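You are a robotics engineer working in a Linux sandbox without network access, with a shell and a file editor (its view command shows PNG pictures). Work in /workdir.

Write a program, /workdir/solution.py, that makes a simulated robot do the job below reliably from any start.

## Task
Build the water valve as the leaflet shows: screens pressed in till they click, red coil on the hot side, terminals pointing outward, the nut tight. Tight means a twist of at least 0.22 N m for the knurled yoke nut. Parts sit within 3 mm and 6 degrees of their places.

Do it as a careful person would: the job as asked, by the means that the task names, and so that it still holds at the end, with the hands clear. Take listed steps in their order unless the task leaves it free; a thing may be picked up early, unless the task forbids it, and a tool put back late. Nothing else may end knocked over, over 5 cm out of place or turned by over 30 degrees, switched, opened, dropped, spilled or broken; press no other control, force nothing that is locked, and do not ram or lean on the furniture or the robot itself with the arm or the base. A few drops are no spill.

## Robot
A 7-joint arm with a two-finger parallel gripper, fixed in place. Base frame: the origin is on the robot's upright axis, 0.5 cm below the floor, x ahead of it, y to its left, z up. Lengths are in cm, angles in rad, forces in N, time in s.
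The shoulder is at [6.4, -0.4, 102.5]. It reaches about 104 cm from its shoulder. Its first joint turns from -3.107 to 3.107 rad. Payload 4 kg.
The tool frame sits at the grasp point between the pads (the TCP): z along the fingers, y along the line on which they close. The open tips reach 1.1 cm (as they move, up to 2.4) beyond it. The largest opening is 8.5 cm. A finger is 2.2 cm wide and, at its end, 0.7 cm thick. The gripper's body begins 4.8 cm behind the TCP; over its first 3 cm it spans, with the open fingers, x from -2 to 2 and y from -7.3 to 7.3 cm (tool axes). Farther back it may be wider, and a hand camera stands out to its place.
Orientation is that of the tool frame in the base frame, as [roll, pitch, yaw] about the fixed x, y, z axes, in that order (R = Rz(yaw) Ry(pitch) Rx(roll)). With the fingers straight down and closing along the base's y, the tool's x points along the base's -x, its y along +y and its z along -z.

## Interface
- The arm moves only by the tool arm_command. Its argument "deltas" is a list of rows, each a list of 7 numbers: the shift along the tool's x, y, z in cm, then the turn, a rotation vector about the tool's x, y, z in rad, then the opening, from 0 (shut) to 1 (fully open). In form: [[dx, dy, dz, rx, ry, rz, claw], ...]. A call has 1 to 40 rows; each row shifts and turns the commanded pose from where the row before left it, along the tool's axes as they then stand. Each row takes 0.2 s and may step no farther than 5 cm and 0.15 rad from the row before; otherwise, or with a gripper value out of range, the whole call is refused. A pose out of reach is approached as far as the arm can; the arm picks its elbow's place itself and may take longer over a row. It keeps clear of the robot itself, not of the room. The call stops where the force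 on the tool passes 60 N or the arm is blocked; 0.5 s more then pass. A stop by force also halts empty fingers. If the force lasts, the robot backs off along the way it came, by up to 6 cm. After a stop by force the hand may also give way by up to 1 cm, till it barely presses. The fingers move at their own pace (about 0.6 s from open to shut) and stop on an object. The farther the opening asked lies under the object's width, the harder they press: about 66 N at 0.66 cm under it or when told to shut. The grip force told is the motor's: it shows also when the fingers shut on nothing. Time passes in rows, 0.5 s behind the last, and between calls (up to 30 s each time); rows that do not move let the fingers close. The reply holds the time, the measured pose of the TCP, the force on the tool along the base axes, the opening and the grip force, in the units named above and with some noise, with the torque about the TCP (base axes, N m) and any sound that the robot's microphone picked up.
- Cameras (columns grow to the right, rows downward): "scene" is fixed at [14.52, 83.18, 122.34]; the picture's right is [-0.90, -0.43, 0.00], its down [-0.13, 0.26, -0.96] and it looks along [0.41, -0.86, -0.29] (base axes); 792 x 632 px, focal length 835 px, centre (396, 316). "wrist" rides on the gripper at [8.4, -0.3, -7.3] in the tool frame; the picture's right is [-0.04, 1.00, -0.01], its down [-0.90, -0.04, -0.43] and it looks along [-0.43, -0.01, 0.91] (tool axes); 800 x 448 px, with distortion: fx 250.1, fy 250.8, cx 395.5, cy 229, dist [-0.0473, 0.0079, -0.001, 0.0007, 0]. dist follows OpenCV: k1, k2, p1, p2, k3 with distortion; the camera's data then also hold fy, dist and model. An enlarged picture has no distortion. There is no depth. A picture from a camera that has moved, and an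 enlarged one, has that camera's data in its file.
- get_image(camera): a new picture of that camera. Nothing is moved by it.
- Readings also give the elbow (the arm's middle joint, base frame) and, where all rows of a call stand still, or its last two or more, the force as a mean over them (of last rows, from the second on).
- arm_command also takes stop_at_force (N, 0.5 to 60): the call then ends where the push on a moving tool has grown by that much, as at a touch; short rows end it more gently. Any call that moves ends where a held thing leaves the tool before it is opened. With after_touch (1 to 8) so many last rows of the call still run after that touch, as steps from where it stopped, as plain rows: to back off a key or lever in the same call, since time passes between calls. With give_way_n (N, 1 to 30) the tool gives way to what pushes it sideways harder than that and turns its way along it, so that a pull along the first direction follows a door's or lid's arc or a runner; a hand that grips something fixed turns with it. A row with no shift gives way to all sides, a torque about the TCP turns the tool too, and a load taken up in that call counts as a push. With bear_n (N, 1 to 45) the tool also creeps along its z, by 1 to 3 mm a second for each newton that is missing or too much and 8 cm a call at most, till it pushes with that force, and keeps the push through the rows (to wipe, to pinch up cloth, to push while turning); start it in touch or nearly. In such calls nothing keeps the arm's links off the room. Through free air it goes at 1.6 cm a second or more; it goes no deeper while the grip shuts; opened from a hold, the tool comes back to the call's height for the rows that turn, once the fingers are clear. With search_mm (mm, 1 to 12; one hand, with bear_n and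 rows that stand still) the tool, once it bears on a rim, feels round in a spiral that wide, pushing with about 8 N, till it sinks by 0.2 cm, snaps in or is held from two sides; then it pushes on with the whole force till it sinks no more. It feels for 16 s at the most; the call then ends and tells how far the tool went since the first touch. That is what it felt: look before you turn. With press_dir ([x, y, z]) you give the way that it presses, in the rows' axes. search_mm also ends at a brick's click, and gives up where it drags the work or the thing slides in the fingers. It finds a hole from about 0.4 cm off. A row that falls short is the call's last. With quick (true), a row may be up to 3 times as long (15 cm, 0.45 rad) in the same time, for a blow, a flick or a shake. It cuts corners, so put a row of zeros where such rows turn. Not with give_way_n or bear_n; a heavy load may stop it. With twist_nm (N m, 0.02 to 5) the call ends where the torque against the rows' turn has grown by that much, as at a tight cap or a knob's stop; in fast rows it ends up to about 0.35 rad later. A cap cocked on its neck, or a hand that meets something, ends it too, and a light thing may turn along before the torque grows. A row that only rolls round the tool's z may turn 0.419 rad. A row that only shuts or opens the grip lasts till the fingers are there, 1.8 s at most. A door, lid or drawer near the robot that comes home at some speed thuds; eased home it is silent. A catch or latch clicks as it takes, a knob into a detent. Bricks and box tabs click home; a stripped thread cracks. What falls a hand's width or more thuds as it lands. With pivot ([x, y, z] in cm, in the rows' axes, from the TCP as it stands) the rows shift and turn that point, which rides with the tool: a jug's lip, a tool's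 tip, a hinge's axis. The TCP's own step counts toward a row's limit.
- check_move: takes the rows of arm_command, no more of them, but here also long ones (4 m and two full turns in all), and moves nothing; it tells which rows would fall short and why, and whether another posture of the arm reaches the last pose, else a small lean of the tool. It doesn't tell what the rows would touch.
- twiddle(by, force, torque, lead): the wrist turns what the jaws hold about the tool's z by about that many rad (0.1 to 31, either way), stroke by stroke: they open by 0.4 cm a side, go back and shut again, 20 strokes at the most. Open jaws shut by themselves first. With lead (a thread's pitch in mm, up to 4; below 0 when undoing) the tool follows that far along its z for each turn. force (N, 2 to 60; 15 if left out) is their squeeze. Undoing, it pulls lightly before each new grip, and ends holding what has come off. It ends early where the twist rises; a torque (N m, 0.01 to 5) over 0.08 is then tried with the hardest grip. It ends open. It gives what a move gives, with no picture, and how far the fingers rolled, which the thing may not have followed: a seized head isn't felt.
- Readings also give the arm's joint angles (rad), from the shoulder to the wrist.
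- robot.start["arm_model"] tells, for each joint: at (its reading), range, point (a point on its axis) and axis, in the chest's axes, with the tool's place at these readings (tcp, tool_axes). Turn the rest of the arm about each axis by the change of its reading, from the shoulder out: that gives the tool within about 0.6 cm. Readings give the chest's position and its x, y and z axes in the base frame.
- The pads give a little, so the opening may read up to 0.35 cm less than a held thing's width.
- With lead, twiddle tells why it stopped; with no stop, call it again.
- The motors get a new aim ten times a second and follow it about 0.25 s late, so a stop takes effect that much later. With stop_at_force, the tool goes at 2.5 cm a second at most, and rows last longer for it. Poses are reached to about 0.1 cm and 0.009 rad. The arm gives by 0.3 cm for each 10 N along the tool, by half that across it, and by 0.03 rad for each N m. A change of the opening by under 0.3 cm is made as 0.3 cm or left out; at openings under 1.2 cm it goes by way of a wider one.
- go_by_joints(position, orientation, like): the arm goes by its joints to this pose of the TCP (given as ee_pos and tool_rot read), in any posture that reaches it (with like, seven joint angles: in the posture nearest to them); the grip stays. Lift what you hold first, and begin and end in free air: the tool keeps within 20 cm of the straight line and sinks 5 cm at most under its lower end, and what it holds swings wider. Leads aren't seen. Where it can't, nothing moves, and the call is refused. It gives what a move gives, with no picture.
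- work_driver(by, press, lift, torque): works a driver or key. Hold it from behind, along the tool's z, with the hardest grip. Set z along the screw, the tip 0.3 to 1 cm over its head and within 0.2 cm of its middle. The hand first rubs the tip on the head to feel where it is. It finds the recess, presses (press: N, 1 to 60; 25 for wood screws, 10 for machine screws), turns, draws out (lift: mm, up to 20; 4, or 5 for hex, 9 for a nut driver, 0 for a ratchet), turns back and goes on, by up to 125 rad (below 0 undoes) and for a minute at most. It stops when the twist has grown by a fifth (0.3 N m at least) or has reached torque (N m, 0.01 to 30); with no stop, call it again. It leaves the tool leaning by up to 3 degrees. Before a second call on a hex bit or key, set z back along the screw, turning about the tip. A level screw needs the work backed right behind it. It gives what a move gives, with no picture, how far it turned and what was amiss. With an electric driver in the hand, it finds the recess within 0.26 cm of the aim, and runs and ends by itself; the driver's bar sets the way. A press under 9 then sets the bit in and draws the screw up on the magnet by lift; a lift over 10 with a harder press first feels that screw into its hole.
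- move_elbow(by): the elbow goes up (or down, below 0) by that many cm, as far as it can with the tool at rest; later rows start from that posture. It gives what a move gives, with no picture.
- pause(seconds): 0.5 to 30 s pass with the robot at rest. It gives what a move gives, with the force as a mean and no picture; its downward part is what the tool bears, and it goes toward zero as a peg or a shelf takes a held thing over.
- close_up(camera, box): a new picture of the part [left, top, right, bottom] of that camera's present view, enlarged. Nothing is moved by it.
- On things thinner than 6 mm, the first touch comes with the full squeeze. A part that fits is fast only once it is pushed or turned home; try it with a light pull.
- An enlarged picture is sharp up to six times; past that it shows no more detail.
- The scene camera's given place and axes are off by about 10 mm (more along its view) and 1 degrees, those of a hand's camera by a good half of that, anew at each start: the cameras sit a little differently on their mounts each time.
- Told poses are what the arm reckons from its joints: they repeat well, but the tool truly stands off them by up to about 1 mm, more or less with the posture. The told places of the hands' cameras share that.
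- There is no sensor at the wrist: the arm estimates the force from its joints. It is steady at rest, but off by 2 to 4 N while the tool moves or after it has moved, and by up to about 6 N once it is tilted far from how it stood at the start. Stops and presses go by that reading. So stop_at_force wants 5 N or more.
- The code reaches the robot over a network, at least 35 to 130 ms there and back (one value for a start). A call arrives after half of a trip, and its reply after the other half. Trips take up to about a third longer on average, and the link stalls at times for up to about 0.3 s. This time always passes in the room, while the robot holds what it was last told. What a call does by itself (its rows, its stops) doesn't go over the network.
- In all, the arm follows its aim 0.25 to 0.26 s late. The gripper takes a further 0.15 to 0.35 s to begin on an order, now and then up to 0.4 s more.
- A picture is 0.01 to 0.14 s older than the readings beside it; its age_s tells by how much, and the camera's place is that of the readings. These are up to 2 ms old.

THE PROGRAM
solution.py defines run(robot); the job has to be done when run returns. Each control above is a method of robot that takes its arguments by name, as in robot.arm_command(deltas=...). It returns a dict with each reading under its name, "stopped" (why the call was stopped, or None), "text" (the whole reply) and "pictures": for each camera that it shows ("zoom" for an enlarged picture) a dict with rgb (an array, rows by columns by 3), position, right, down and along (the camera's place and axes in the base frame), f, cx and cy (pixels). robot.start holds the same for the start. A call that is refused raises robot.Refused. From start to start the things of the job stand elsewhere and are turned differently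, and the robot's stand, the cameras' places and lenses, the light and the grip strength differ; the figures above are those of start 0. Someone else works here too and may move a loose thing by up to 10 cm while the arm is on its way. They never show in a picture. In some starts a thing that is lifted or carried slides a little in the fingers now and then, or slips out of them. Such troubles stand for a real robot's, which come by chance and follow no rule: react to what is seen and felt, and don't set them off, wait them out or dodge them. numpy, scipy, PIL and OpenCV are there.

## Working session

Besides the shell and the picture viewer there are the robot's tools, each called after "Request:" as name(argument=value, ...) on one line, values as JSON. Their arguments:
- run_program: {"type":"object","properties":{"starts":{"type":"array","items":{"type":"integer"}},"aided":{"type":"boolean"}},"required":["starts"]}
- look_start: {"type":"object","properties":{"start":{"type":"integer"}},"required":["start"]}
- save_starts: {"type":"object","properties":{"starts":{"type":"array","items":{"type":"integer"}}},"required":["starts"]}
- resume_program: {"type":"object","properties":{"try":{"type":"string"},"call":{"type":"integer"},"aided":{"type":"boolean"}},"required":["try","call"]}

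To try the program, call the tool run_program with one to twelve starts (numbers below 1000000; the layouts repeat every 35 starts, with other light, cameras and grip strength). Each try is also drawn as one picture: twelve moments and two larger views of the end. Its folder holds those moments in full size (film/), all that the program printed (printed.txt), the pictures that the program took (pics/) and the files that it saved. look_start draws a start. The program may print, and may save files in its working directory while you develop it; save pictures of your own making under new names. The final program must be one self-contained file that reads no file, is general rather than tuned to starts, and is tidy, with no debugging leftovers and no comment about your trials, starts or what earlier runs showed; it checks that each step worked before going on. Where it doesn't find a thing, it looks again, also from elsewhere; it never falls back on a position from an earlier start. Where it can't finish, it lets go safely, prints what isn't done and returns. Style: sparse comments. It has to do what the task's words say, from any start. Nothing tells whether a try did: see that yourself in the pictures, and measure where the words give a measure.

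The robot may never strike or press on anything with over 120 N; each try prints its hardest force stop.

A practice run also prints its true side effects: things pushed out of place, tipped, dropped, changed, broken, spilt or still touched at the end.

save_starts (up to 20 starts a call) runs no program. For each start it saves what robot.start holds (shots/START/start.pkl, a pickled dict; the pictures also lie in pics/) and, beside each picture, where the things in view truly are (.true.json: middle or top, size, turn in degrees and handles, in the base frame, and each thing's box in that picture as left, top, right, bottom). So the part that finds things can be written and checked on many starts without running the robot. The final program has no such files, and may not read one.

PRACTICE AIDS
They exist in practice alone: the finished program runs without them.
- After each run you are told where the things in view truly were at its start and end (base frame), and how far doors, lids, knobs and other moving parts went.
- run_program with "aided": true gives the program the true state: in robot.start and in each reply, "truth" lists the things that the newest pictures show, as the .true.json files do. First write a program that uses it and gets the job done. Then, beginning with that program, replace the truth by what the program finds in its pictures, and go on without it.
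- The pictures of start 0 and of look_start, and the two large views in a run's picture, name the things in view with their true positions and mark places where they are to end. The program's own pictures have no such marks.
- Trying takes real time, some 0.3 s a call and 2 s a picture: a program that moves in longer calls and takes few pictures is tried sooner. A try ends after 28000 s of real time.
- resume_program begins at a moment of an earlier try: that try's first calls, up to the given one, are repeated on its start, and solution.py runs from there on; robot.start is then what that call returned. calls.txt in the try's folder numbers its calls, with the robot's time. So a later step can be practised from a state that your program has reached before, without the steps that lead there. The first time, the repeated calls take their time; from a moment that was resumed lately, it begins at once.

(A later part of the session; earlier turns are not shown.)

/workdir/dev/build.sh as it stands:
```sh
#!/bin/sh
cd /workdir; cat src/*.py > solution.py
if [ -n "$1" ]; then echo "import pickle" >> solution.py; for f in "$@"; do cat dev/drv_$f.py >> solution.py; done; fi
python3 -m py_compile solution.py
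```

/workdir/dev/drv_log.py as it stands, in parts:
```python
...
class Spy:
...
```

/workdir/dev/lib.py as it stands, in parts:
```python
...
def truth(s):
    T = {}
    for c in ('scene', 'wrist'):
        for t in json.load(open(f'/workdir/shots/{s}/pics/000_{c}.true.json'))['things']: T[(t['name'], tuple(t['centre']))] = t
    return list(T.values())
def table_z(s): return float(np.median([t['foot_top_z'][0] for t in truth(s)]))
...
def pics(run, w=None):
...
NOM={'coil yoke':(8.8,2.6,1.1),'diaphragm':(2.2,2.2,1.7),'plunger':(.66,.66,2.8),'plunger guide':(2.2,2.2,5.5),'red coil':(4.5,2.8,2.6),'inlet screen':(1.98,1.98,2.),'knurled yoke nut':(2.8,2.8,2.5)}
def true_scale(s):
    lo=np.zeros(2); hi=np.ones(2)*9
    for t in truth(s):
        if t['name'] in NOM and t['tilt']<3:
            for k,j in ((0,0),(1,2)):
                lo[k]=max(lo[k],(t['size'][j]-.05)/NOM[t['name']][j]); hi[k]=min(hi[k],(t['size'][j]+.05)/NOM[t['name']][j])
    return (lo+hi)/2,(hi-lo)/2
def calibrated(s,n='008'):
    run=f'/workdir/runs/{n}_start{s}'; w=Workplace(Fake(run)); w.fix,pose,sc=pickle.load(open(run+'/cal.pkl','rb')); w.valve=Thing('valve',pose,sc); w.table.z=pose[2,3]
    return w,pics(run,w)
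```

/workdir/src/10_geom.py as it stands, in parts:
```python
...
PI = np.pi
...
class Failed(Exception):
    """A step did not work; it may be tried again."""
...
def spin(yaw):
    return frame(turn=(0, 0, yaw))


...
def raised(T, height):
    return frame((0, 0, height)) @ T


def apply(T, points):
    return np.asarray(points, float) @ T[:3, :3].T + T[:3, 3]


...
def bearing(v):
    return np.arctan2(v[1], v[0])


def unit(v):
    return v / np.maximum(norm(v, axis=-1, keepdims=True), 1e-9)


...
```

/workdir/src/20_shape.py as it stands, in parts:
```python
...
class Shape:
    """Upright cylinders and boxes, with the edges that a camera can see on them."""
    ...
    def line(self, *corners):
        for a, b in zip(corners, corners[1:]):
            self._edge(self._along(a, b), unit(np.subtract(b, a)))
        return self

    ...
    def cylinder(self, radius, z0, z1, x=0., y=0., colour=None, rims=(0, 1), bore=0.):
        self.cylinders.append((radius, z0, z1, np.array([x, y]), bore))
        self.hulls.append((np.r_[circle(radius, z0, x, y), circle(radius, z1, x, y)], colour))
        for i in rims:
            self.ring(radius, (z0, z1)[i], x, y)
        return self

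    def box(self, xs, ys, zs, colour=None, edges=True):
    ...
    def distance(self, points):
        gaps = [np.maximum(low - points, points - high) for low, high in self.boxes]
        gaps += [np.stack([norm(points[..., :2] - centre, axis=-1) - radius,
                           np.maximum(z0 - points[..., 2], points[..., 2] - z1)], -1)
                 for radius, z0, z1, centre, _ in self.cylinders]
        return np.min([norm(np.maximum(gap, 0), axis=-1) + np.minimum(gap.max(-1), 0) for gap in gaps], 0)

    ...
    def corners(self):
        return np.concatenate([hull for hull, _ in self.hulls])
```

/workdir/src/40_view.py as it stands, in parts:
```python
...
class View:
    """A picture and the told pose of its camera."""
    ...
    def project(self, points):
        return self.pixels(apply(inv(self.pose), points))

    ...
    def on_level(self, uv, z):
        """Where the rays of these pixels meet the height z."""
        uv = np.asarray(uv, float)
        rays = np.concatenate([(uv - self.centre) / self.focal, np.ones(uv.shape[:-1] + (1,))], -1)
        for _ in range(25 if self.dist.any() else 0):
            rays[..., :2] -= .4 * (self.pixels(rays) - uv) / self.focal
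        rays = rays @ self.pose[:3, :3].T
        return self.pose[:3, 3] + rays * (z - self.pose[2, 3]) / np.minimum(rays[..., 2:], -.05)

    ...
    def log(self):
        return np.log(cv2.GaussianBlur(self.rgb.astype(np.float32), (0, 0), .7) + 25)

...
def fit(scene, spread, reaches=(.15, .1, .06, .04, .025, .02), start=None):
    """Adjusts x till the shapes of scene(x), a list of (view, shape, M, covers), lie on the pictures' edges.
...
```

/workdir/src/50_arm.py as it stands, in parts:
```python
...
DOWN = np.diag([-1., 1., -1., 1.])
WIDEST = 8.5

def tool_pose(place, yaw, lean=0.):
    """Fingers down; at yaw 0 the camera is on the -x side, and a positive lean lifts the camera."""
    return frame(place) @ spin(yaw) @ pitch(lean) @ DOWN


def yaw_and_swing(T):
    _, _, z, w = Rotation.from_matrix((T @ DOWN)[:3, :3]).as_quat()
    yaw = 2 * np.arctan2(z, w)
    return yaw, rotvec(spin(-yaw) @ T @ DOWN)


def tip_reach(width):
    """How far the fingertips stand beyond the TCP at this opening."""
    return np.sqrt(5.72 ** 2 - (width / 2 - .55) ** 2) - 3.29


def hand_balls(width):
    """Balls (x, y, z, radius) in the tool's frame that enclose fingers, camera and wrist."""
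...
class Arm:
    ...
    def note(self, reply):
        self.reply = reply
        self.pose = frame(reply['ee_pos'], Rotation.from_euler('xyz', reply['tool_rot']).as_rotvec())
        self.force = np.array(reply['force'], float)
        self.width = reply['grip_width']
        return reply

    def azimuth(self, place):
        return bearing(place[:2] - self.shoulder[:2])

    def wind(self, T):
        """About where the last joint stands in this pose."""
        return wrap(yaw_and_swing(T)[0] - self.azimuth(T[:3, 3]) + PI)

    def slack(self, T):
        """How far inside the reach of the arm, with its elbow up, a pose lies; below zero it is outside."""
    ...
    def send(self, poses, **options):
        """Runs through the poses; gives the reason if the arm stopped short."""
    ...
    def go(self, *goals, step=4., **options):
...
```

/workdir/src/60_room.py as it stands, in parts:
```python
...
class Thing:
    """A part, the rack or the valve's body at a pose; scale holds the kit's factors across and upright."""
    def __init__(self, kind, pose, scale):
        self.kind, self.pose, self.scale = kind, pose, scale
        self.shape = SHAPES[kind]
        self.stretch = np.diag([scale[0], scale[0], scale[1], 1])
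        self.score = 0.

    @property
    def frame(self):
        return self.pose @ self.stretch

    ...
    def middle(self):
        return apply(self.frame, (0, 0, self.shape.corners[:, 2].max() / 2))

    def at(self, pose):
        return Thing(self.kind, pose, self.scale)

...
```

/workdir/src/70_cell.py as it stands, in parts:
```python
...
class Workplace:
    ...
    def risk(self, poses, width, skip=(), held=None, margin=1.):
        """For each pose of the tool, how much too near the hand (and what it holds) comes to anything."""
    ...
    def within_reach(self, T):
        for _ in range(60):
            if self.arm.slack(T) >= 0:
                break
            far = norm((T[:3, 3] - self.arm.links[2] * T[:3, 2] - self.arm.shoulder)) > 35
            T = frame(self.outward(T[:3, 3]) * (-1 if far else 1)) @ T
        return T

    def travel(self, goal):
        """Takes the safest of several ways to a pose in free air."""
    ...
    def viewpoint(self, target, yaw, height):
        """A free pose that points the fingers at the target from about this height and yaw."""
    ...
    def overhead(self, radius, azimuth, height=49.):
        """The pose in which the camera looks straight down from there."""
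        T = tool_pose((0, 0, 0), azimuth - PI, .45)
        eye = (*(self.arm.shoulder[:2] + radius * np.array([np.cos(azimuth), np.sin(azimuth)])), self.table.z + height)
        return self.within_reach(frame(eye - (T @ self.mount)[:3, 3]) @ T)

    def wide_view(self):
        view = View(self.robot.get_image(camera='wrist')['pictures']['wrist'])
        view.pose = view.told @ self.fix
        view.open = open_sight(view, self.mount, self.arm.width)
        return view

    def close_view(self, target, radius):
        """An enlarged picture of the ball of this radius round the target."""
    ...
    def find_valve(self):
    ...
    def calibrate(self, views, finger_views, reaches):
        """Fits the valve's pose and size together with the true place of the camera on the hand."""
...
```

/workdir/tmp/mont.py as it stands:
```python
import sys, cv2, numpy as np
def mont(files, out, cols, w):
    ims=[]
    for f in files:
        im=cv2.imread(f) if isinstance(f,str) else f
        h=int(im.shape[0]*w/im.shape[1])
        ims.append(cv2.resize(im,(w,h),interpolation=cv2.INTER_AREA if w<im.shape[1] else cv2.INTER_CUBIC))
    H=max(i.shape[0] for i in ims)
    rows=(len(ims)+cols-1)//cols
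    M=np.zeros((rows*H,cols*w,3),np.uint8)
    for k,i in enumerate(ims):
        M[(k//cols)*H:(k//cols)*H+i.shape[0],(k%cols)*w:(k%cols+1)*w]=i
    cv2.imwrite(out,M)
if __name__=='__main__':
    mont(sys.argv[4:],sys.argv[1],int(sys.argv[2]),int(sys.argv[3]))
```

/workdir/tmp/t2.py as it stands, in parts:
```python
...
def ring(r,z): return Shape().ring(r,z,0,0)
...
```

View /workdir/tmp/m.jpg

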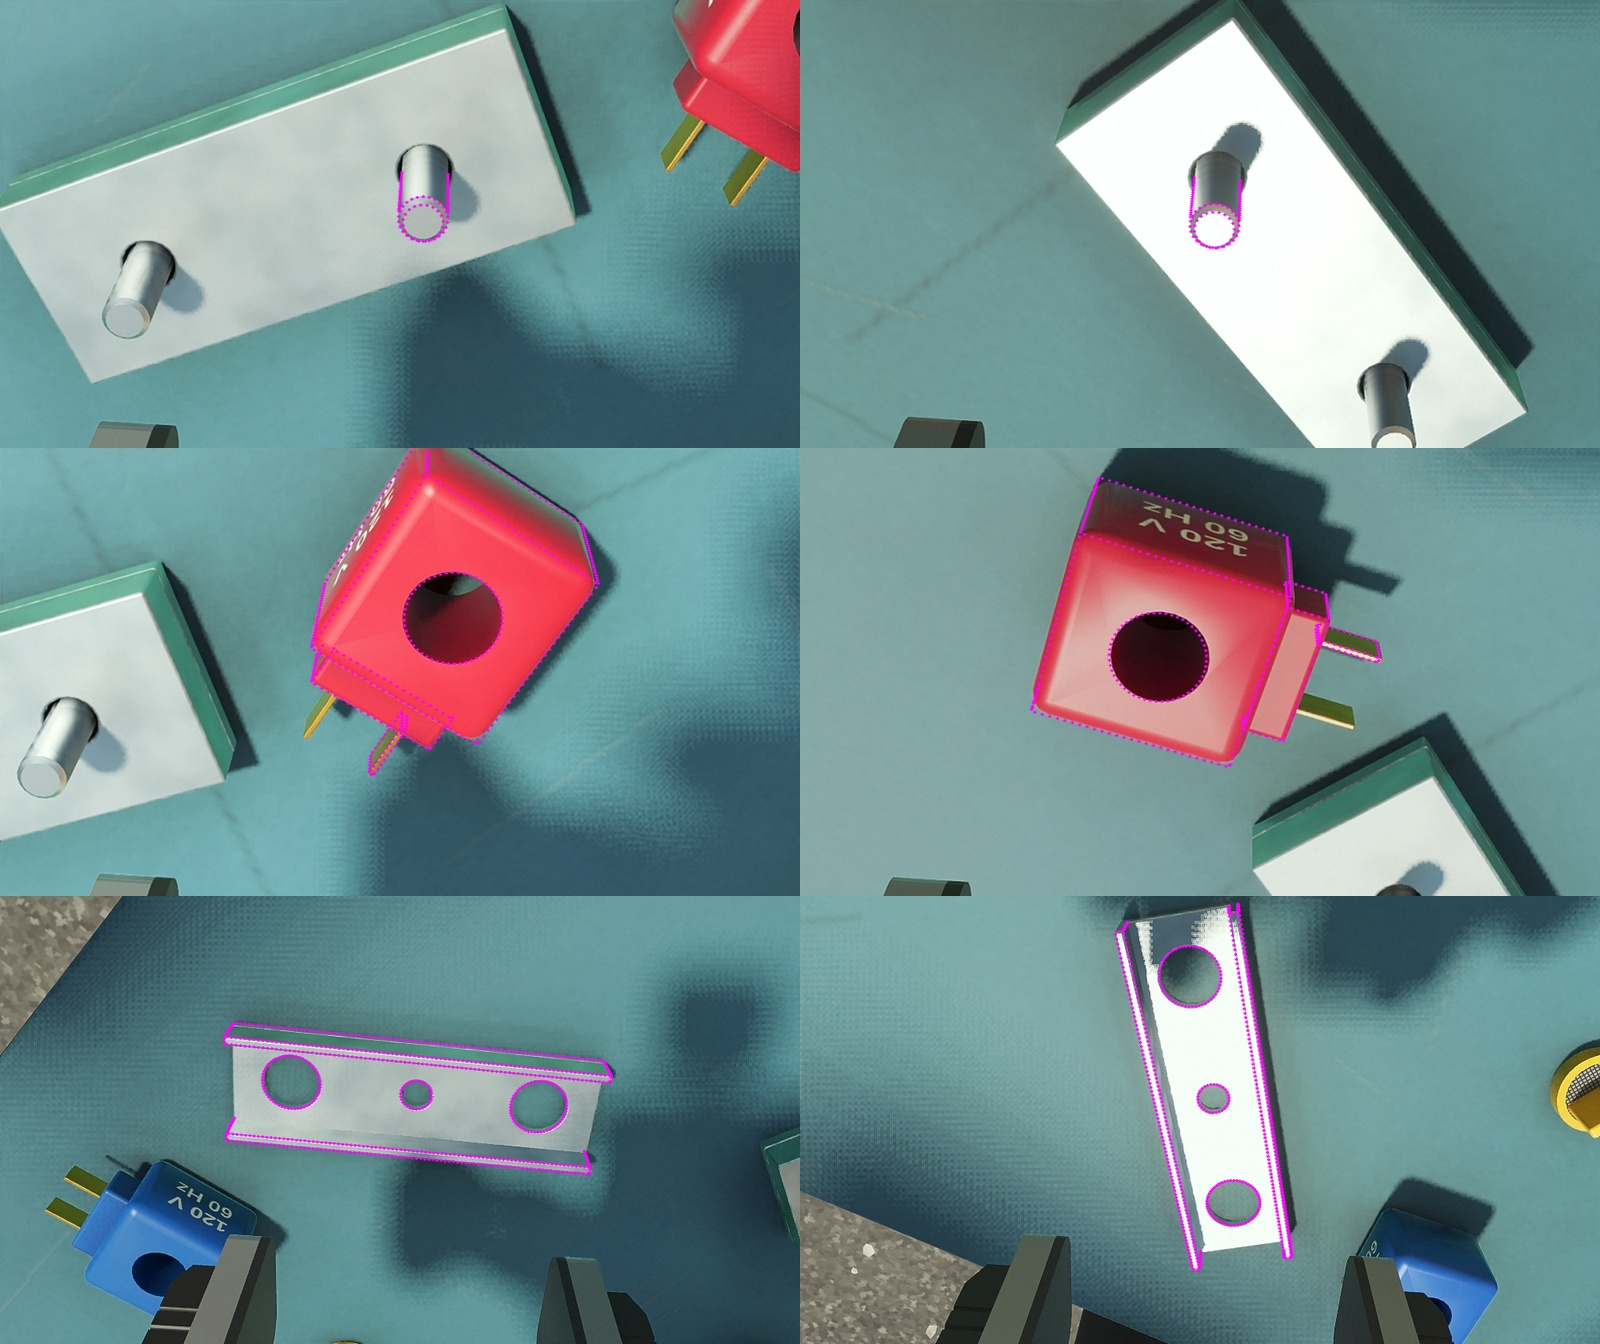

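```bash
cd /workdir && cat > src/30_parts.py <<'E'

# ---------------------------------------------------------------- the kit, at a scale of one

SIDE, INLET_X, RACK_HOLE = 3., -5.2, 2.2
PLATE_TOP, BOWL_FLOOR, BOWL_RIM, INLET_RIM, STUD_TOP = .4, 3., 3.8, 5.2, 8.9


def valve_shape():
    shape = Shape(step=.15).box((-3.8, -1.6), (-6, 6), (.4, .8), edges=False)
    shape.box((-1, 1), (-3, 3), (.4, 2.4), edges=False).box((0, 4.8), (-.8, .8), (.8, 2.4), edges=False)
    shape.cylinder(.3, 4.2, STUD_TOP, rims=())
    for y in (-SIDE, SIDE):
        shape.box((INLET_X, 0), (y - 1, y + 1), (.4, 2.4), edges=False)
        shape.cylinder(1.56, .4, BOWL_RIM, 0, y, rims=(1,), bore=1.2).ring(1.145, 3.67, 0, y).ring(.177, BOWL_FLOOR, 0, y)
        shape.cylinder(1.35, .4, 5.17, INLET_X, y, rims=(1,), bore=1.1).ring(1.022, 5.1, INLET_X, y)
        shape.cylinder(1.6, 2.87, 3.27, INLET_X, y)
        shape.line(*[(-7.9 + .7 * a, y + 1.8 * b, .41) for a, b in ((1, 1), (1, -1), (-1, -1), (-1, 1), (1, 1))])
    shape.step = .5
    return shape.box((-9, 4.6), (-8, 8), (0, .31))


def coil_shape(colour):
    shape = Shape(step=.2).box((-1.43, 1.43), (-1.33, 1.33), (.03, 2.53), colour)
    shape.box((1.43, 2.09), (-.98, .98), (.9, 1.96), colour)
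    for y in (-.55, .55):
        shape.box((2.1, 3.), (y - .03, y + .03), (1.1, 1.7))
    shape.step = .07
    return shape.ring(.643, 2.6).ring(.643, 0)


def yoke_shape():
    shape = Shape(step=.2).box((-4.4, 4.4), (-1.2, 1.2), (0, .2), 'grey', edges=False)
    for side in (-1, 1):
        shape.box((-4.38, 4.38), (side * 1.11, side * 1.3), (.03, 1.05), 'grey')
        for z in (0, .2):
            shape.line((side * 4.4, -1.1, z), (side * 4.4, 1.1, z))
    shape.step = .08
    for radius, x in ((.685, -SIDE), (.375, 0), (.685, SIDE)):
        shape.ring(radius, .2, x).ring(radius, 0, x)
    return shape


SHAPES = {
    'valve': valve_shape(),
    'screen': Shape().cylinder(.995, .09, .59, colour='yellow').ring(.79, .59)
                     .box((-.725, .725), (-.145, .145), (.57, 1.97), 'yellow'),
    'diaphragm': Shape().cylinder(1.123, 0, .2, colour='black', rims=(1,))
                        .cylinder(.6, .2, 1.7, colour='black', rims=(1,), bore=.42).ring(.36, 1.63),
    'plunger': Shape(step=.08).cylinder(.33, .1, 2.7, colour='grey').ring(.265, 2.8).ring(.265, 0),
    'guide': Shape().cylinder(1.1, .07, 1.9, colour='yellow').cylinder(.6, 1.9, 5.3, colour='yellow').ring(.4, 5.5),
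    'red coil': coil_shape('red'),
    'blue coil': coil_shape('blue'),
    'yoke': yoke_shape(),
    'nut': Shape().cylinder(.8, 0, 1.45, colour='black', rims=(0,)).cylinder(1.39, 1.48, 2.43, colour='black', rims=(0,))
                  .ring(1.342, 2.5).ring(.327, 2.5).ring(.327, 0),
    'rack': Shape(step=.2).box((-4, 4), (-1.6, 1.6), (0, 1.4), 'grey').ring(.39, 1.4, -RACK_HOLE).ring(.39, 1.4, RACK_HOLE),
}

# Ways to hold a part, the one for fitting first: closing axis (None on a round face), width,
# the point between the pads and how far the fingertips go past it.
COIL_GRIPS = [(1, 2.8, (0, 0, 1.4), .8), (0, 4.5, (.75, 0, 1.4), .7), (2, 2.6, (0, 0, 1.3), .7)]
GRIPS = {
    'screen': [(1, .3, (0, 0, 1.6), .4), (None, 2., (0, 0, .4), .3)],
    'diaphragm': [(None, 1.2, (0, 0, 1.35), .38), (None, 2.24, (0, 0, .15), .4)],
    'plunger': [(None, .66, (0, 0, 2.25), .6), (None, .66, (0, 0, 2.2), .2)],
    'guide': [(None, 1.2, (0, 0, 4.), .9), (None, 1.2, (0, 0, 3.6), .5), (None, 2.2, (0, 0, 1.3), .7)],
    'red coil': COIL_GRIPS,
    'blue coil': COIL_GRIPS,
    'yoke': [(1, 2.6, (0, 0, .6), .35), (2, 1.1, (0, .6, .55), 1.), (2, 1.1, (0, -.6, .55), 1.)],
    'nut': [(None, 2.8, (0, 0, 1.95), .5), (None, 1.6, (0, 0, .6), .5)],
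}

# In the valve's frame: x of the seat, the height of the part's foot there, and where the way in begins.
SEATS = {
    'screen': (INLET_X, 4.3, INLET_RIM), 'diaphragm': (0, BOWL_FLOOR, BOWL_RIM), 'plunger': (0, 3.3, 4.7),
    'guide': (0, 3.2, 6.7), 'red coil': (0, 5.1, 8.7), 'blue coil': (0, 5.1, 8.7), 'yoke': (0, 7.7, STUD_TOP),
    'nut': (0, 7.9, STUD_TOP),
}


def finger_shape(width):
    """The two fingers, in the tool's frame."""
    shape, tip = Shape(), tip_reach(width)
    for side in (-1, 1):
        inner, outer = side * width / 2, side * (width / 2 + .65)
        shape.line((1.1, outer, tip - 1.6), (1.1, outer, tip - .5)).line((-1.1, inner, tip - 3.3), (-1.1, inner, tip - .5))
        shape.line((.96, inner, tip - .14), (.96, outer, tip - .14)).line((-.6, inner, tip), (.6, inner, tip))
    return shape


def finger_cover(width):
    shape, tip = Shape(), tip_reach(width)
    for side in (-1, 1):
        shape.box((-1.15, 1.1), side * (width / 2 + np.array([-.05, .72])), (tip - 6, tip), edges=False)
        shape.box((-1, 1), side * (width / 2 + np.array([.3, 1.5])), (tip - 6, tip - 1.6), edges=False)
    return shape

E
cat > src/90_build.py <<'E'

# ---------------------------------------------------------------- handling the parts

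class Hands(Workplace):
    """Picks parts up, sets them down and fits them."""

    def awkward(self, poses):
        return np.array([4 * max(-self.arm.slack(T), 0) + 30 * max(abs(self.arm.wind(T)) - 2.65, 0) for T in poses])

    def choose_grip(self, part):
        """The best pose, opening and grip for taking a part as it lies."""
        options, up = [], part.pose[:3, 2]
        for rank, grip in enumerate(GRIPS[part.kind]):
            axis, width, point, bite = grip
            width *= part.scale[axis == 2 and 1 or 0]
            if axis is not None:
                yaws = bearing(part.pose[:, axis]) + np.array([.5, -.5][:2 * (abs(part.pose[2, axis]) < .4)]) * PI
            elif abs(up[2]) < .96:
                yaws = bearing(up) + np.array([0, PI])
            else:
                yaws = self.arm.azimuth(part.middle) + np.arange(16) * PI / 8
            for yaw, lean, cant, aside in itertools.product(yaws, LEANS, (0, .12, -.12, .25, -.25), (0, .4, -.4, .75, -.75)):
                T = tool_pose(apply(part.frame, point), yaw, lean) @ frame(turn=(cant, 0, 0))
                T = T @ frame((aside, 0, bite * part.scale[1] - tip_reach(width)))
                x, y, z = up @ T[:3, :3]
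                later = np.arctan2(x, -z)
                stuck = max(later - 1.05, -.55 - later, 0) + max(abs(y) - .55, 0)
                cost = 1.2 * rank + 2 * abs(later) * (up[2] > .96) + 8 * stuck + 6 * abs(cant) + abs(aside) + .3 * abs(lean)
                options += [(cost + more, T, width + spare, grip) for spare, more in ((1.6, 0), (.8, .3))]
        options.sort(key=lambda option: option[0])
        best = (np.inf,)
        for cost, T, opening, grip in options:
            if cost > best[0]:
                break
            way = [T, T @ frame((0, 0, -2.5))]
            cost += self.awkward(way).max() + .05 * abs(self.arm.wind(T))
            if cost < best[0]:
                tips = hand_balls(opening)
                rubs = max((tips[:, 3] + .05 - part.distance(apply(T, tips[:, :3]))).max(), 0)
                hits = rubs + self.risk(way, opening, skip=[part], margin=.15).max()
                cost += 20 * hits + self.risk(way, opening, skip=[part], margin=.8).max()
                best = min(best, (cost, T, opening, grip, hits), key=lambda option: option[0])
        return best[1:4]

    def examine(self, part, yaw):
        """Measures a loose part from two sides, ending at this yaw."""
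        first = yaw - 1.9 * np.sign(self.arm.wind(tool_pose(part.middle, yaw)) + 1e-3)
        views = []
        for turn in (first, yaw):
            self.travel(self.viewpoint(part.middle, turn, 9.))
            views.append(self.close_view(part.middle, part.radius + .8))
        return self.refine(part, views)

    def refine(self, thing, views):
        def moved(x):
            return thing.at(frame(x[:3] + thing.middle, x[3:]) @ frame(-thing.middle) @ thing.pose)

        def scene(x):
            return [(view, thing.shape, inv(view.pose) @ moved(x).frame,
                     [(other.shape, inv(view.pose) @ other.frame) for other in others]) for view in views]

        others = [other for other in self.loose if other is not thing and norm(other.middle - thing.middle) < 6]
        x, shares = fit(scene, (.3, .3, .15, 0, 0, .1 * (GRIPS[thing.kind][0][0] is not None)), (.5, .15, .1, .06, .04, .025, .02))
        log('refine', thing.kind, x, shares)
        thing.pose = moved(x).pose
        return shares.min()

    def settle(self, goal):
        """Nudges the tool till its readings agree with the goal."""
        arm = self.arm
        for _ in range(5):
            miss = goal[:3, 3] - arm.pose[:3, 3]
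            if norm(miss * (1, 1, .5)) < .04:
                break
            arm.send([frame(.8 * miss) @ arm.aim] * 2)

    def pick(self, part):
        arm = self.arm
        T, opening, grip = self.choose_grip(part)
        arm.opening = max(opening, 4.5)
        self.examine(part, yaw_and_swing(T)[0])
        T, opening, (axis, width, point, _) = self.choose_grip(part)
        width *= part.scale[axis == 2 and 1 or 0]
        arm.opening = opening
        self.travel(T @ frame((0, 0, -4.5)))
        if arm.go(T @ frame((0, 0, -.3)), T, step=.4, stop_at_force=8):
            raise Failed('the fingers met something')
        self.settle(T)
        arm.grip(width - .5)
        H = inv(arm.pose) @ part.pose
        across = H[:3, axis] if axis is not None else unit(np.cross(H[:3, 2], np.cross((0, 1, 0), H[:3, 2])))
        centre = apply(H @ part.stretch, point)
        log('grasp', part.kind, centre, arm.width, width)
        self.held = part.at(frame(centre * (1, 0, 1), np.cross(across, (0, np.sign(across[1]), 0))) @ frame(-centre) @ H)
        self.held.pinch = centre * (1, 0, 1)
        self.held.width = width
        self.loose.remove(part)
        arm.go(raised(arm.aim, 1.5), step=.4)
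        arm.go(self.within_reach(raised(arm.aim, 4)))

    def look_in_hand(self):
        part, arm = self.held, self.arm
        view = self.close_view(apply(arm.pose, part.middle), part.radius + .3)
        camera = inv(self.mount)
        covers = [(finger_cover(part.width), camera)]

        def moved(x):
            return part.at(frame(x[:3] + part.pinch, x[3:]) @ frame(-part.pinch) @ part.pose)

        for spread in ((.3, .1, .3, .01, .1, .0), (.1, .05, .1, .01, .02, .0), (.05, .05, .03, 0, .005, .0)):
            x, shares = fit(lambda x: [(view, part.shape, camera @ moved(x).frame, covers)], spread, (.1, .06, .04, .025, .02))
            log('in hand', part.kind, x, shares)
        self.robot.pics[-1]['held'] = (part.kind, part.pose, part.pinch, part.width)
        part.pose = moved(x).pose

    def seat_pose(self, kind, side):
        x, foot, _ = SEATS[kind]
        return self.valve.pose @ frame(apply(self.valve.stretch, (x, side * SIDE, foot))) @ spin(PI / 2 * (side or 1))

    def tool_for(self, seat, yaw):
        return seat @ spin(yaw) @ inv(self.held.pose)

    def insert(self, side):
        arm, part = self.arm, self.held
        seat, (_, foot, mouth) = self.seat_pose(part.kind, side), SEATS[part.kind]
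        depth = (mouth - foot) * part.scale[1]
        yaws = [0] if 'coil' in part.kind else [0, PI]
        if GRIPS[part.kind][0][0] is None:
            yaws = bearing(seat[:, 0]) - yaw_and_swing(self.tool_for(seat, 0))[0] + np.array(yaws)
        poses = [self.tool_for(seat, yaw) for yaw in yaws]
        costs = self.awkward(poses) + self.risk(poses, arm.width + 1, margin=.8) - [.1 * T[:3, 0] @ seat[:3, 0] for T in poses]
        yaw = yaws[int(np.argmin(costs))]
        self.travel(raised(self.tool_for(seat, yaw), depth + 2.5))
        self.look_in_hand()
        home = self.tool_for(seat, yaw)
        arm.go(raised(home, depth + .3), step=.8)
        self.settle(raised(home, depth + .3))
        self.close_view(apply(seat, (0, 0, depth)), part.radius + .5)
        arm.go(raised(home, -.3), step=.12, stop_at_force=7)
        log('seated', part.kind, arm.pose[:3, 3] - home[:3, 3], arm.force)
        return home

    def let_go(self, spare=1.):
        arm = self.arm
        arm.grip(arm.width + spare)
        part, self.held = self.held, None
        placed = part.at(arm.pose @ part.pose)
        arm.go(arm.aim @ frame((0, 0, -4)), step=1.)
        return placed

E
sed -i 's/^WIDEST = 8.5/WIDEST = 8.5\nLEANS = (0, .1, -.1, .2, -.2, .3, -.3, .45, -.45, .6, -.6, .75, .9, 1.05)/' src/50_arm.py
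cat > dev/drv_phys.py <<'E'
KN={'plunger guide':'guide','coil yoke':'yoke','inlet screen':'screen','knurled yoke nut':'nut','plunger rack':'rack'}
def run(robot):
    r = Spy(robot); w = Hands(r); arm = w.arm
    r.tag = 'first'; w.find_valve()
    c = apply(w.valve.frame, (-2.2, 0, 2))
    r.tag = 'valve'; VV = [w.close_view(c, 11)]
    r.tag = 'first'
    for a in (.6, -.6): arm.go(w.overhead(56, arm.azimuth(c) + a)); w.wide_view()
    T = {}
    for p in r.pics:
        for t in p['truth']: T[t['name'], round(t['centre'][0]), round(t['centre'][1])] = t
    az = arm.azimuth(c); r.tag = 'valve'
    for yaw, h in ((-.6, 20), (-PI / 2, 15), (-1.5 * PI, 15)):
        w.travel(w.viewpoint(c, az + yaw, h)); VV.append(w.close_view(c, 7.5 * w.valve.scale[0]))
    r.tag = 'finger'; arm.grip(3.); FV = [w.close_view(apply(arm.pose, (0, 0, 1.5)), 2)]
    w.calibrate(VV, [], (3, 3, 1.5, .6, .2, .15, .1, .07, .05)); log(w.calibrate(VV, FV, (.12, .1, .07, .05, .04, .03, .02, .02)))
    pickle.dump((w.fix, w.valve.pose, w.valve.scale), open('cal.pkl', 'wb')); log(w.valve.scale, w.table.z)
    for t in T.values():
        k = KN.get(t['name'], t['name'])
        if 'rack' in k: k = 'rack'
        if k in SHAPES:
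            P = frame((*t['centre'][:2], t['foot_top_z'][0])) @ spin(np.radians(t['yaw']))
            w.loose.append(Thing(k, P @ frame((-.75 * w.valve.scale[0] * ('coil' in k), 0, 0)), w.valve.scale))
    log([t.kind for t in w.loose])
    sv = View(robot.start['pictures']['scene'])
    def scene_zoom():
        u, v = sv.project(apply(w.valve.frame, (-2, 0, 5))); r.close_up(camera='scene', box=[int(u - 100), int(v - 80), int(u + 100), int(v + 80)])
    for kind, side in [(k, s) for k in ('screen', 'diaphragm', 'plunger', 'guide') for s in (1, -1)] + [('red coil', 1), ('blue coil', -1), ('yoke', 0), ('nut', 0)]:
        r.tag = kind; log('=====', kind, side)
        w.pick([t for t in w.loose if t.kind == kind][0])
        home = w.insert(side)
        if kind == 'screen':
            for f in (15, 30, 45):
                arm.send([arm.aim] * 6, bear_n=f); log('pressed', f, arm.pose[:3, 3] - home[:3, 3], list(arm.reply))
                if 'click' in arm.reply['text']: break
            arm.aim = raised(arm.pose, -.03 * f)
        if kind == 'nut':
            for i in range(4):
                arm.note(r.twiddle(by=25, force=20, torque=.3, lead=1.)); log('twiddled', arm.pose[:3, 3] - home[:3, 3])
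                if arm.reply['stopped']: break
            arm.aim = arm.pose.copy()
        w.fitted.append(w.let_go())
        w.close_view(w.fitted[-1].middle, 3.5); scene_zoom()
    pickle.dump(r.pics, open('pics.pkl', 'wb'))
E
dev/build.sh log phys; python3 - <<'E'
exec(open('/workdir/dev/lib.py').read())
for s in range(35):
    T=[t for t in truth(s) if t['name'] in NOM or t['name']=='blue coil']
    print(s,len(T),round(max(np.hypot(t['centre'][0]-6.4,t['centre'][1]) for t in T)),round(table_z(s)),true_scale(s)[0],end=' | ')
print({t['name'] for t in truth(3)})
E
```

```text
0 12 73 83 [1.052 0.977] | 1 12 78 70 [0.924 0.931] | 2 12 73 75 [0.907 1.   ] | 3 12 70 81 [1.082 1.05 ] | 4 12 77 66 [0.955 0.981] | 5 12 74 77 [0.984 1.   ] | 6 12 72 73 [1.143 1.037] | 7 12 66 80 [1.143 1.037] | 8 12 88 74 [1.059 0.987] | 9 12 81 75 [1.055 1.   ] | 10 12 72 82 [1.038 0.987] | 11 12 77 75 [0.992 0.907] | 12 12 71 68 [0.98  0.891] | 13 12 78 74 [0.963 0.987] | 14 12 63 75 [0.969 1.109] | 15 12 80 69 [0.864 0.891] | 16 12 63 74 [1.116 1.   ] | 17 12 72 82 [0.969 0.987] | 18 12 78 66 [0.889 0.987] | 19 12 80 72 [1.071 0.963] | 20 12 68 68 [1.    0.963] | 21 12 70 78 [1.156 1.   ] | 22 12 81 82 [1.045 0.963] | 23 12 72 70 [0.955 0.915] | 24 12 76 80 [1.008 1.085] | 25 12 74 78 [1.111 1.037] | 26 12 65 70 [0.992 1.   ] | 27 12 66 80 [1.065 0.987] | 28 12 75 70 [0.974 0.963] | 29 12 86 75 [0.98  0.944] | 30 12 62 67 [0.974 1.   ] | 31 12 69 84 [1.111 1.093] | 32 12 76 74 [1.082 1.062] | 33 12 74 77 [1.014 0.987] | 34 12 81 76 [1.038 1.037] | {'plunger', 'oil can', 'blue coil', 'coil yoke', 'inlet screen', 'plunger guide', 'knurled yoke nut', 'diaphragm', 'plunger rack', 'red coil'}
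```

```bash
cd /workdir && python3 - <<'E'
p='src/60_room.py'; s=open(p).read()
s=s.replace('''        self.score = 0.
''','''        self.centre = np.array([0, 0, self.shape.corners[:, 2].max() / 2])
        self.radius = norm(self.shape.corners - self.centre, axis=1).max() * max(scale)
        self.score = 0.
''').replace("(0, 0, self.shape.corners[:, 2].max() / 2))","self.centre)")
open(p,'w').write(s)
E
dev/build.sh log phys
```

```text
(no output)
```

Request:
run_program(starts=[14,30,31], aided=true)

```text
start 14: the program ran to its end; ended at 666 s after 307 calls; force stops 0; side effects: none; picture: runs/009_start14/film.png
truly, at the start (base frame, cm): diaphragm middle [33.8, 12.0, 75.8], turned -30.0 degrees; plunger middle [42.7, 12.7, 76.9], turned 75.0 degrees; plunger guide middle [46.7, 23.0, 77.9], turned 131.0 degrees; red coil middle [69.0, 8.0, 76.3], turned 151.0 degrees; diaphragm middle [43.5, 35.9, 75.8], turned -38.0 degrees; plunger middle [44.3, 8.7, 76.9], turned -73.0 degrees; plunger guide middle [46.6, -11.8, 77.9], turned 4.0 degrees; blue coil middle [40.8, 3.7, 76.3], turned 100.0 degrees; coil yoke middle [37.7, -6.4, 75.5], turned 164.0 degrees; inlet screen middle [61.3, 18.2, 76.0], turned -125.0 degrees; inlet screen middle [69.2, -4.1, 76.0], turned -52.0 degrees; knurled yoke nut middle [45.5, -23.7, 76.3], turned -43.0 degrees; lid middle [44.6, -45.6, 87.7], turned 27.0 degrees; stain powder tub middle [44.6, -45.6, 81.3], turned 27.0 degrees; wood stain tin middle [66.6, -42.0, 81.0], turned -9.0 degrees
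truly, at the end (base frame, cm): plunger guide middle [59.2, 2.0, 81.5], turned -170.0 degrees; red coil middle [59.3, 2.7, 82.0], turned 87.0 degrees; plunger guide middle [58.9, -3.8, 81.5], turned -72.0 degrees; blue coil middle [58.9, -4.6, 82.0], turned -93.0 degrees; coil yoke middle [59.1, -0.9, 84.1], turned -93.0 degrees; inlet screen middle [54.2, 2.3, 80.8], turned -93.0 degrees; inlet screen middle [53.9, -3.6, 80.8], turned -93.0 degrees; knurled yoke nut middle [59.1, -0.9, 85.1], turned 32.0 degrees; plunger rack middle [43.5, 10.7, 75.6], turned -69.0 degrees; valve leaflet middle [85.4, -10.9, 88.0], turned -103.0 degrees; wood stain tin middle [66.6, -42.0, 81.0], turned -9.0 degrees

start 30: the program crashed; ended at 141 s after 86 calls; force stops 0; side effects: none; picture: runs/009_start30/film.png
truly, at the start (base frame, cm): diaphragm middle [40.8, 44.2, 67.6], turned 37.0 degrees; plunger middle [47.0, 17.9, 68.6], turned -3.0 degrees; plunger guide middle [56.5, 23.1, 69.6], turned 64.0 degrees; red coil middle [59.0, 18.5, 68.1], turned -56.0 degrees; diaphragm middle [41.9, 6.6, 67.6], turned 72.0 degrees; plunger middle [45.3, 14.0, 68.6], turned -177.0 degrees; plunger guide middle [60.8, 29.1, 69.6], turned -158.0 degrees; blue coil middle [51.0, 28.2, 68.1], turned -32.0 degrees; coil yoke middle [64.4, -14.1, 67.3], turned -144.0 degrees; inlet screen middle [49.1, -14.1, 67.8], turned 44.0 degrees; inlet screen middle [68.4, -4.3, 67.8], turned 30.0 degrees; knurled yoke nut middle [48.9, -1.0, 68.1], turned -54.0 degrees; plunger rack middle [46.2, 15.9, 67.5], turned -114.0 degrees
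truly, at the end (base frame, cm): diaphragm middle [47.1, 51.6, 67.8], turned 62.0 degrees; plunger middle [47.0, 17.9, 68.6], turned -3.0 degrees; plunger guide middle [56.5, 23.1, 69.6], turned 64.0 degrees; red coil middle [59.0, 18.5, 68.1], turned -56.0 degrees; diaphragm middle [41.9, 6.6, 67.6], turned 72.0 degrees; plunger middle [45.3, 14.0, 68.6], turned -177.0 degrees; plunger guide middle [60.8, 29.1, 69.6], turned -158.0 degrees; blue coil middle [51.0, 28.2, 68.1], turned -32.0 degrees; coil yoke middle [64.4, -14.1, 67.3], turned -144.0 degrees; inlet screen middle [56.4, 10.7, 72.2], turned 97.0 degrees; inlet screen middle [57.1, 4.9, 72.2], turned -83.0 degrees; knurled yoke nut middle [48.9, -1.0, 68.1], turned -54.0 degrees; plunger rack middle [46.2, 15.9, 67.5], turned -114.0 degrees; lid middle [80.7, 58.0, 81.3], turned -52.0 degrees; penetrating oil can middle [80.7, 58.0, 74.5], turned -52.0 degrees; valve leaflet middle [84.0, 21.0, 79.2], turned -89.0 degrees
Traceback (most recent call last):
  File "solution.py", line 1053, in run
    home = w.insert(side)
  File "solution.py", line 982, in insert
    self.travel(raised(self.tool_for(seat, yaw), depth + 2.5))
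    ~~~~~~~~~~~^^^^^^^^^^^^^^^^^^^^^^^^^^^^^^^^^^^^^^^^^^^^^^^
  File "solution.py", line 759, in travel
    raise Failed('the arm stopped on its way')
<run_path>.Failed: the arm stopped on its way

start 31: the program ran to its end; ended at 722 s after 314 calls; force stops 0; side effects: none; picture: runs/009_start31/film.png
truly, at the start (base frame, cm): diaphragm middle [72.1, 20.5, 85.0], turned 140.0 degrees; plunger middle [48.5, 20.4, 86.1], turned -104.0 degrees; plunger guide middle [62.8, 29.8, 87.1], turned 55.0 degrees; red coil middle [48.0, 4.5, 85.5], turned -172.0 degrees; diaphragm middle [62.7, 16.2, 85.0], turned -10.0 degrees; plunger middle [49.3, 15.6, 86.1], turned -168.0 degrees; plunger guide middle [46.2, -2.0, 87.1], turned 36.0 degrees; blue coil middle [51.3, 37.8, 85.5], turned -89.0 degrees; coil yoke middle [51.6, -10.9, 84.7], turned 178.0 degrees; inlet screen middle [37.3, -7.7, 85.2], turned 123.0 degrees; inlet screen middle [52.4, -20.5, 85.2], turned 59.0 degrees; knurled yoke nut middle [40.8, 10.5, 85.5], turned 88.0 degrees; lid middle [61.9, -32.9, 101.5], turned -157.0 degrees; penetrating oil can middle [61.9, -32.9, 93.3], turned -157.0 degrees
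truly, at the end (base frame, cm): plunger guide middle [63.8, 3.1, 90.7], turned 110.0 degrees; red coil middle [63.9, 4.0, 91.2], turned 84.0 degrees; plunger guide middle [63.1, -3.5, 90.7], turned -58.0 degrees; blue coil middle [63.1, -4.3, 91.2], turned -96.0 degrees; coil yoke middle [63.4, -0.1, 93.2], turned -97.0 degrees; inlet screen middle [58.1, 3.8, 90.0], turned -97.0 degrees; inlet screen middle [57.3, -2.8, 90.0], turned -96.0 degrees; knurled yoke nut middle [63.5, -0.1, 94.2], turned 132.0 degrees; valve leaflet middle [90.4, -3.3, 97.4], turned -98.0 degrees; plunger rack middle [48.9, 18.0, 84.9], turned -82.0 degrees; lid middle [61.9, -32.9, 101.5], turned -157.0 degrees; penetrating oil can middle [61.9, -32.9, 93.3], turned -157.0 degrees
```

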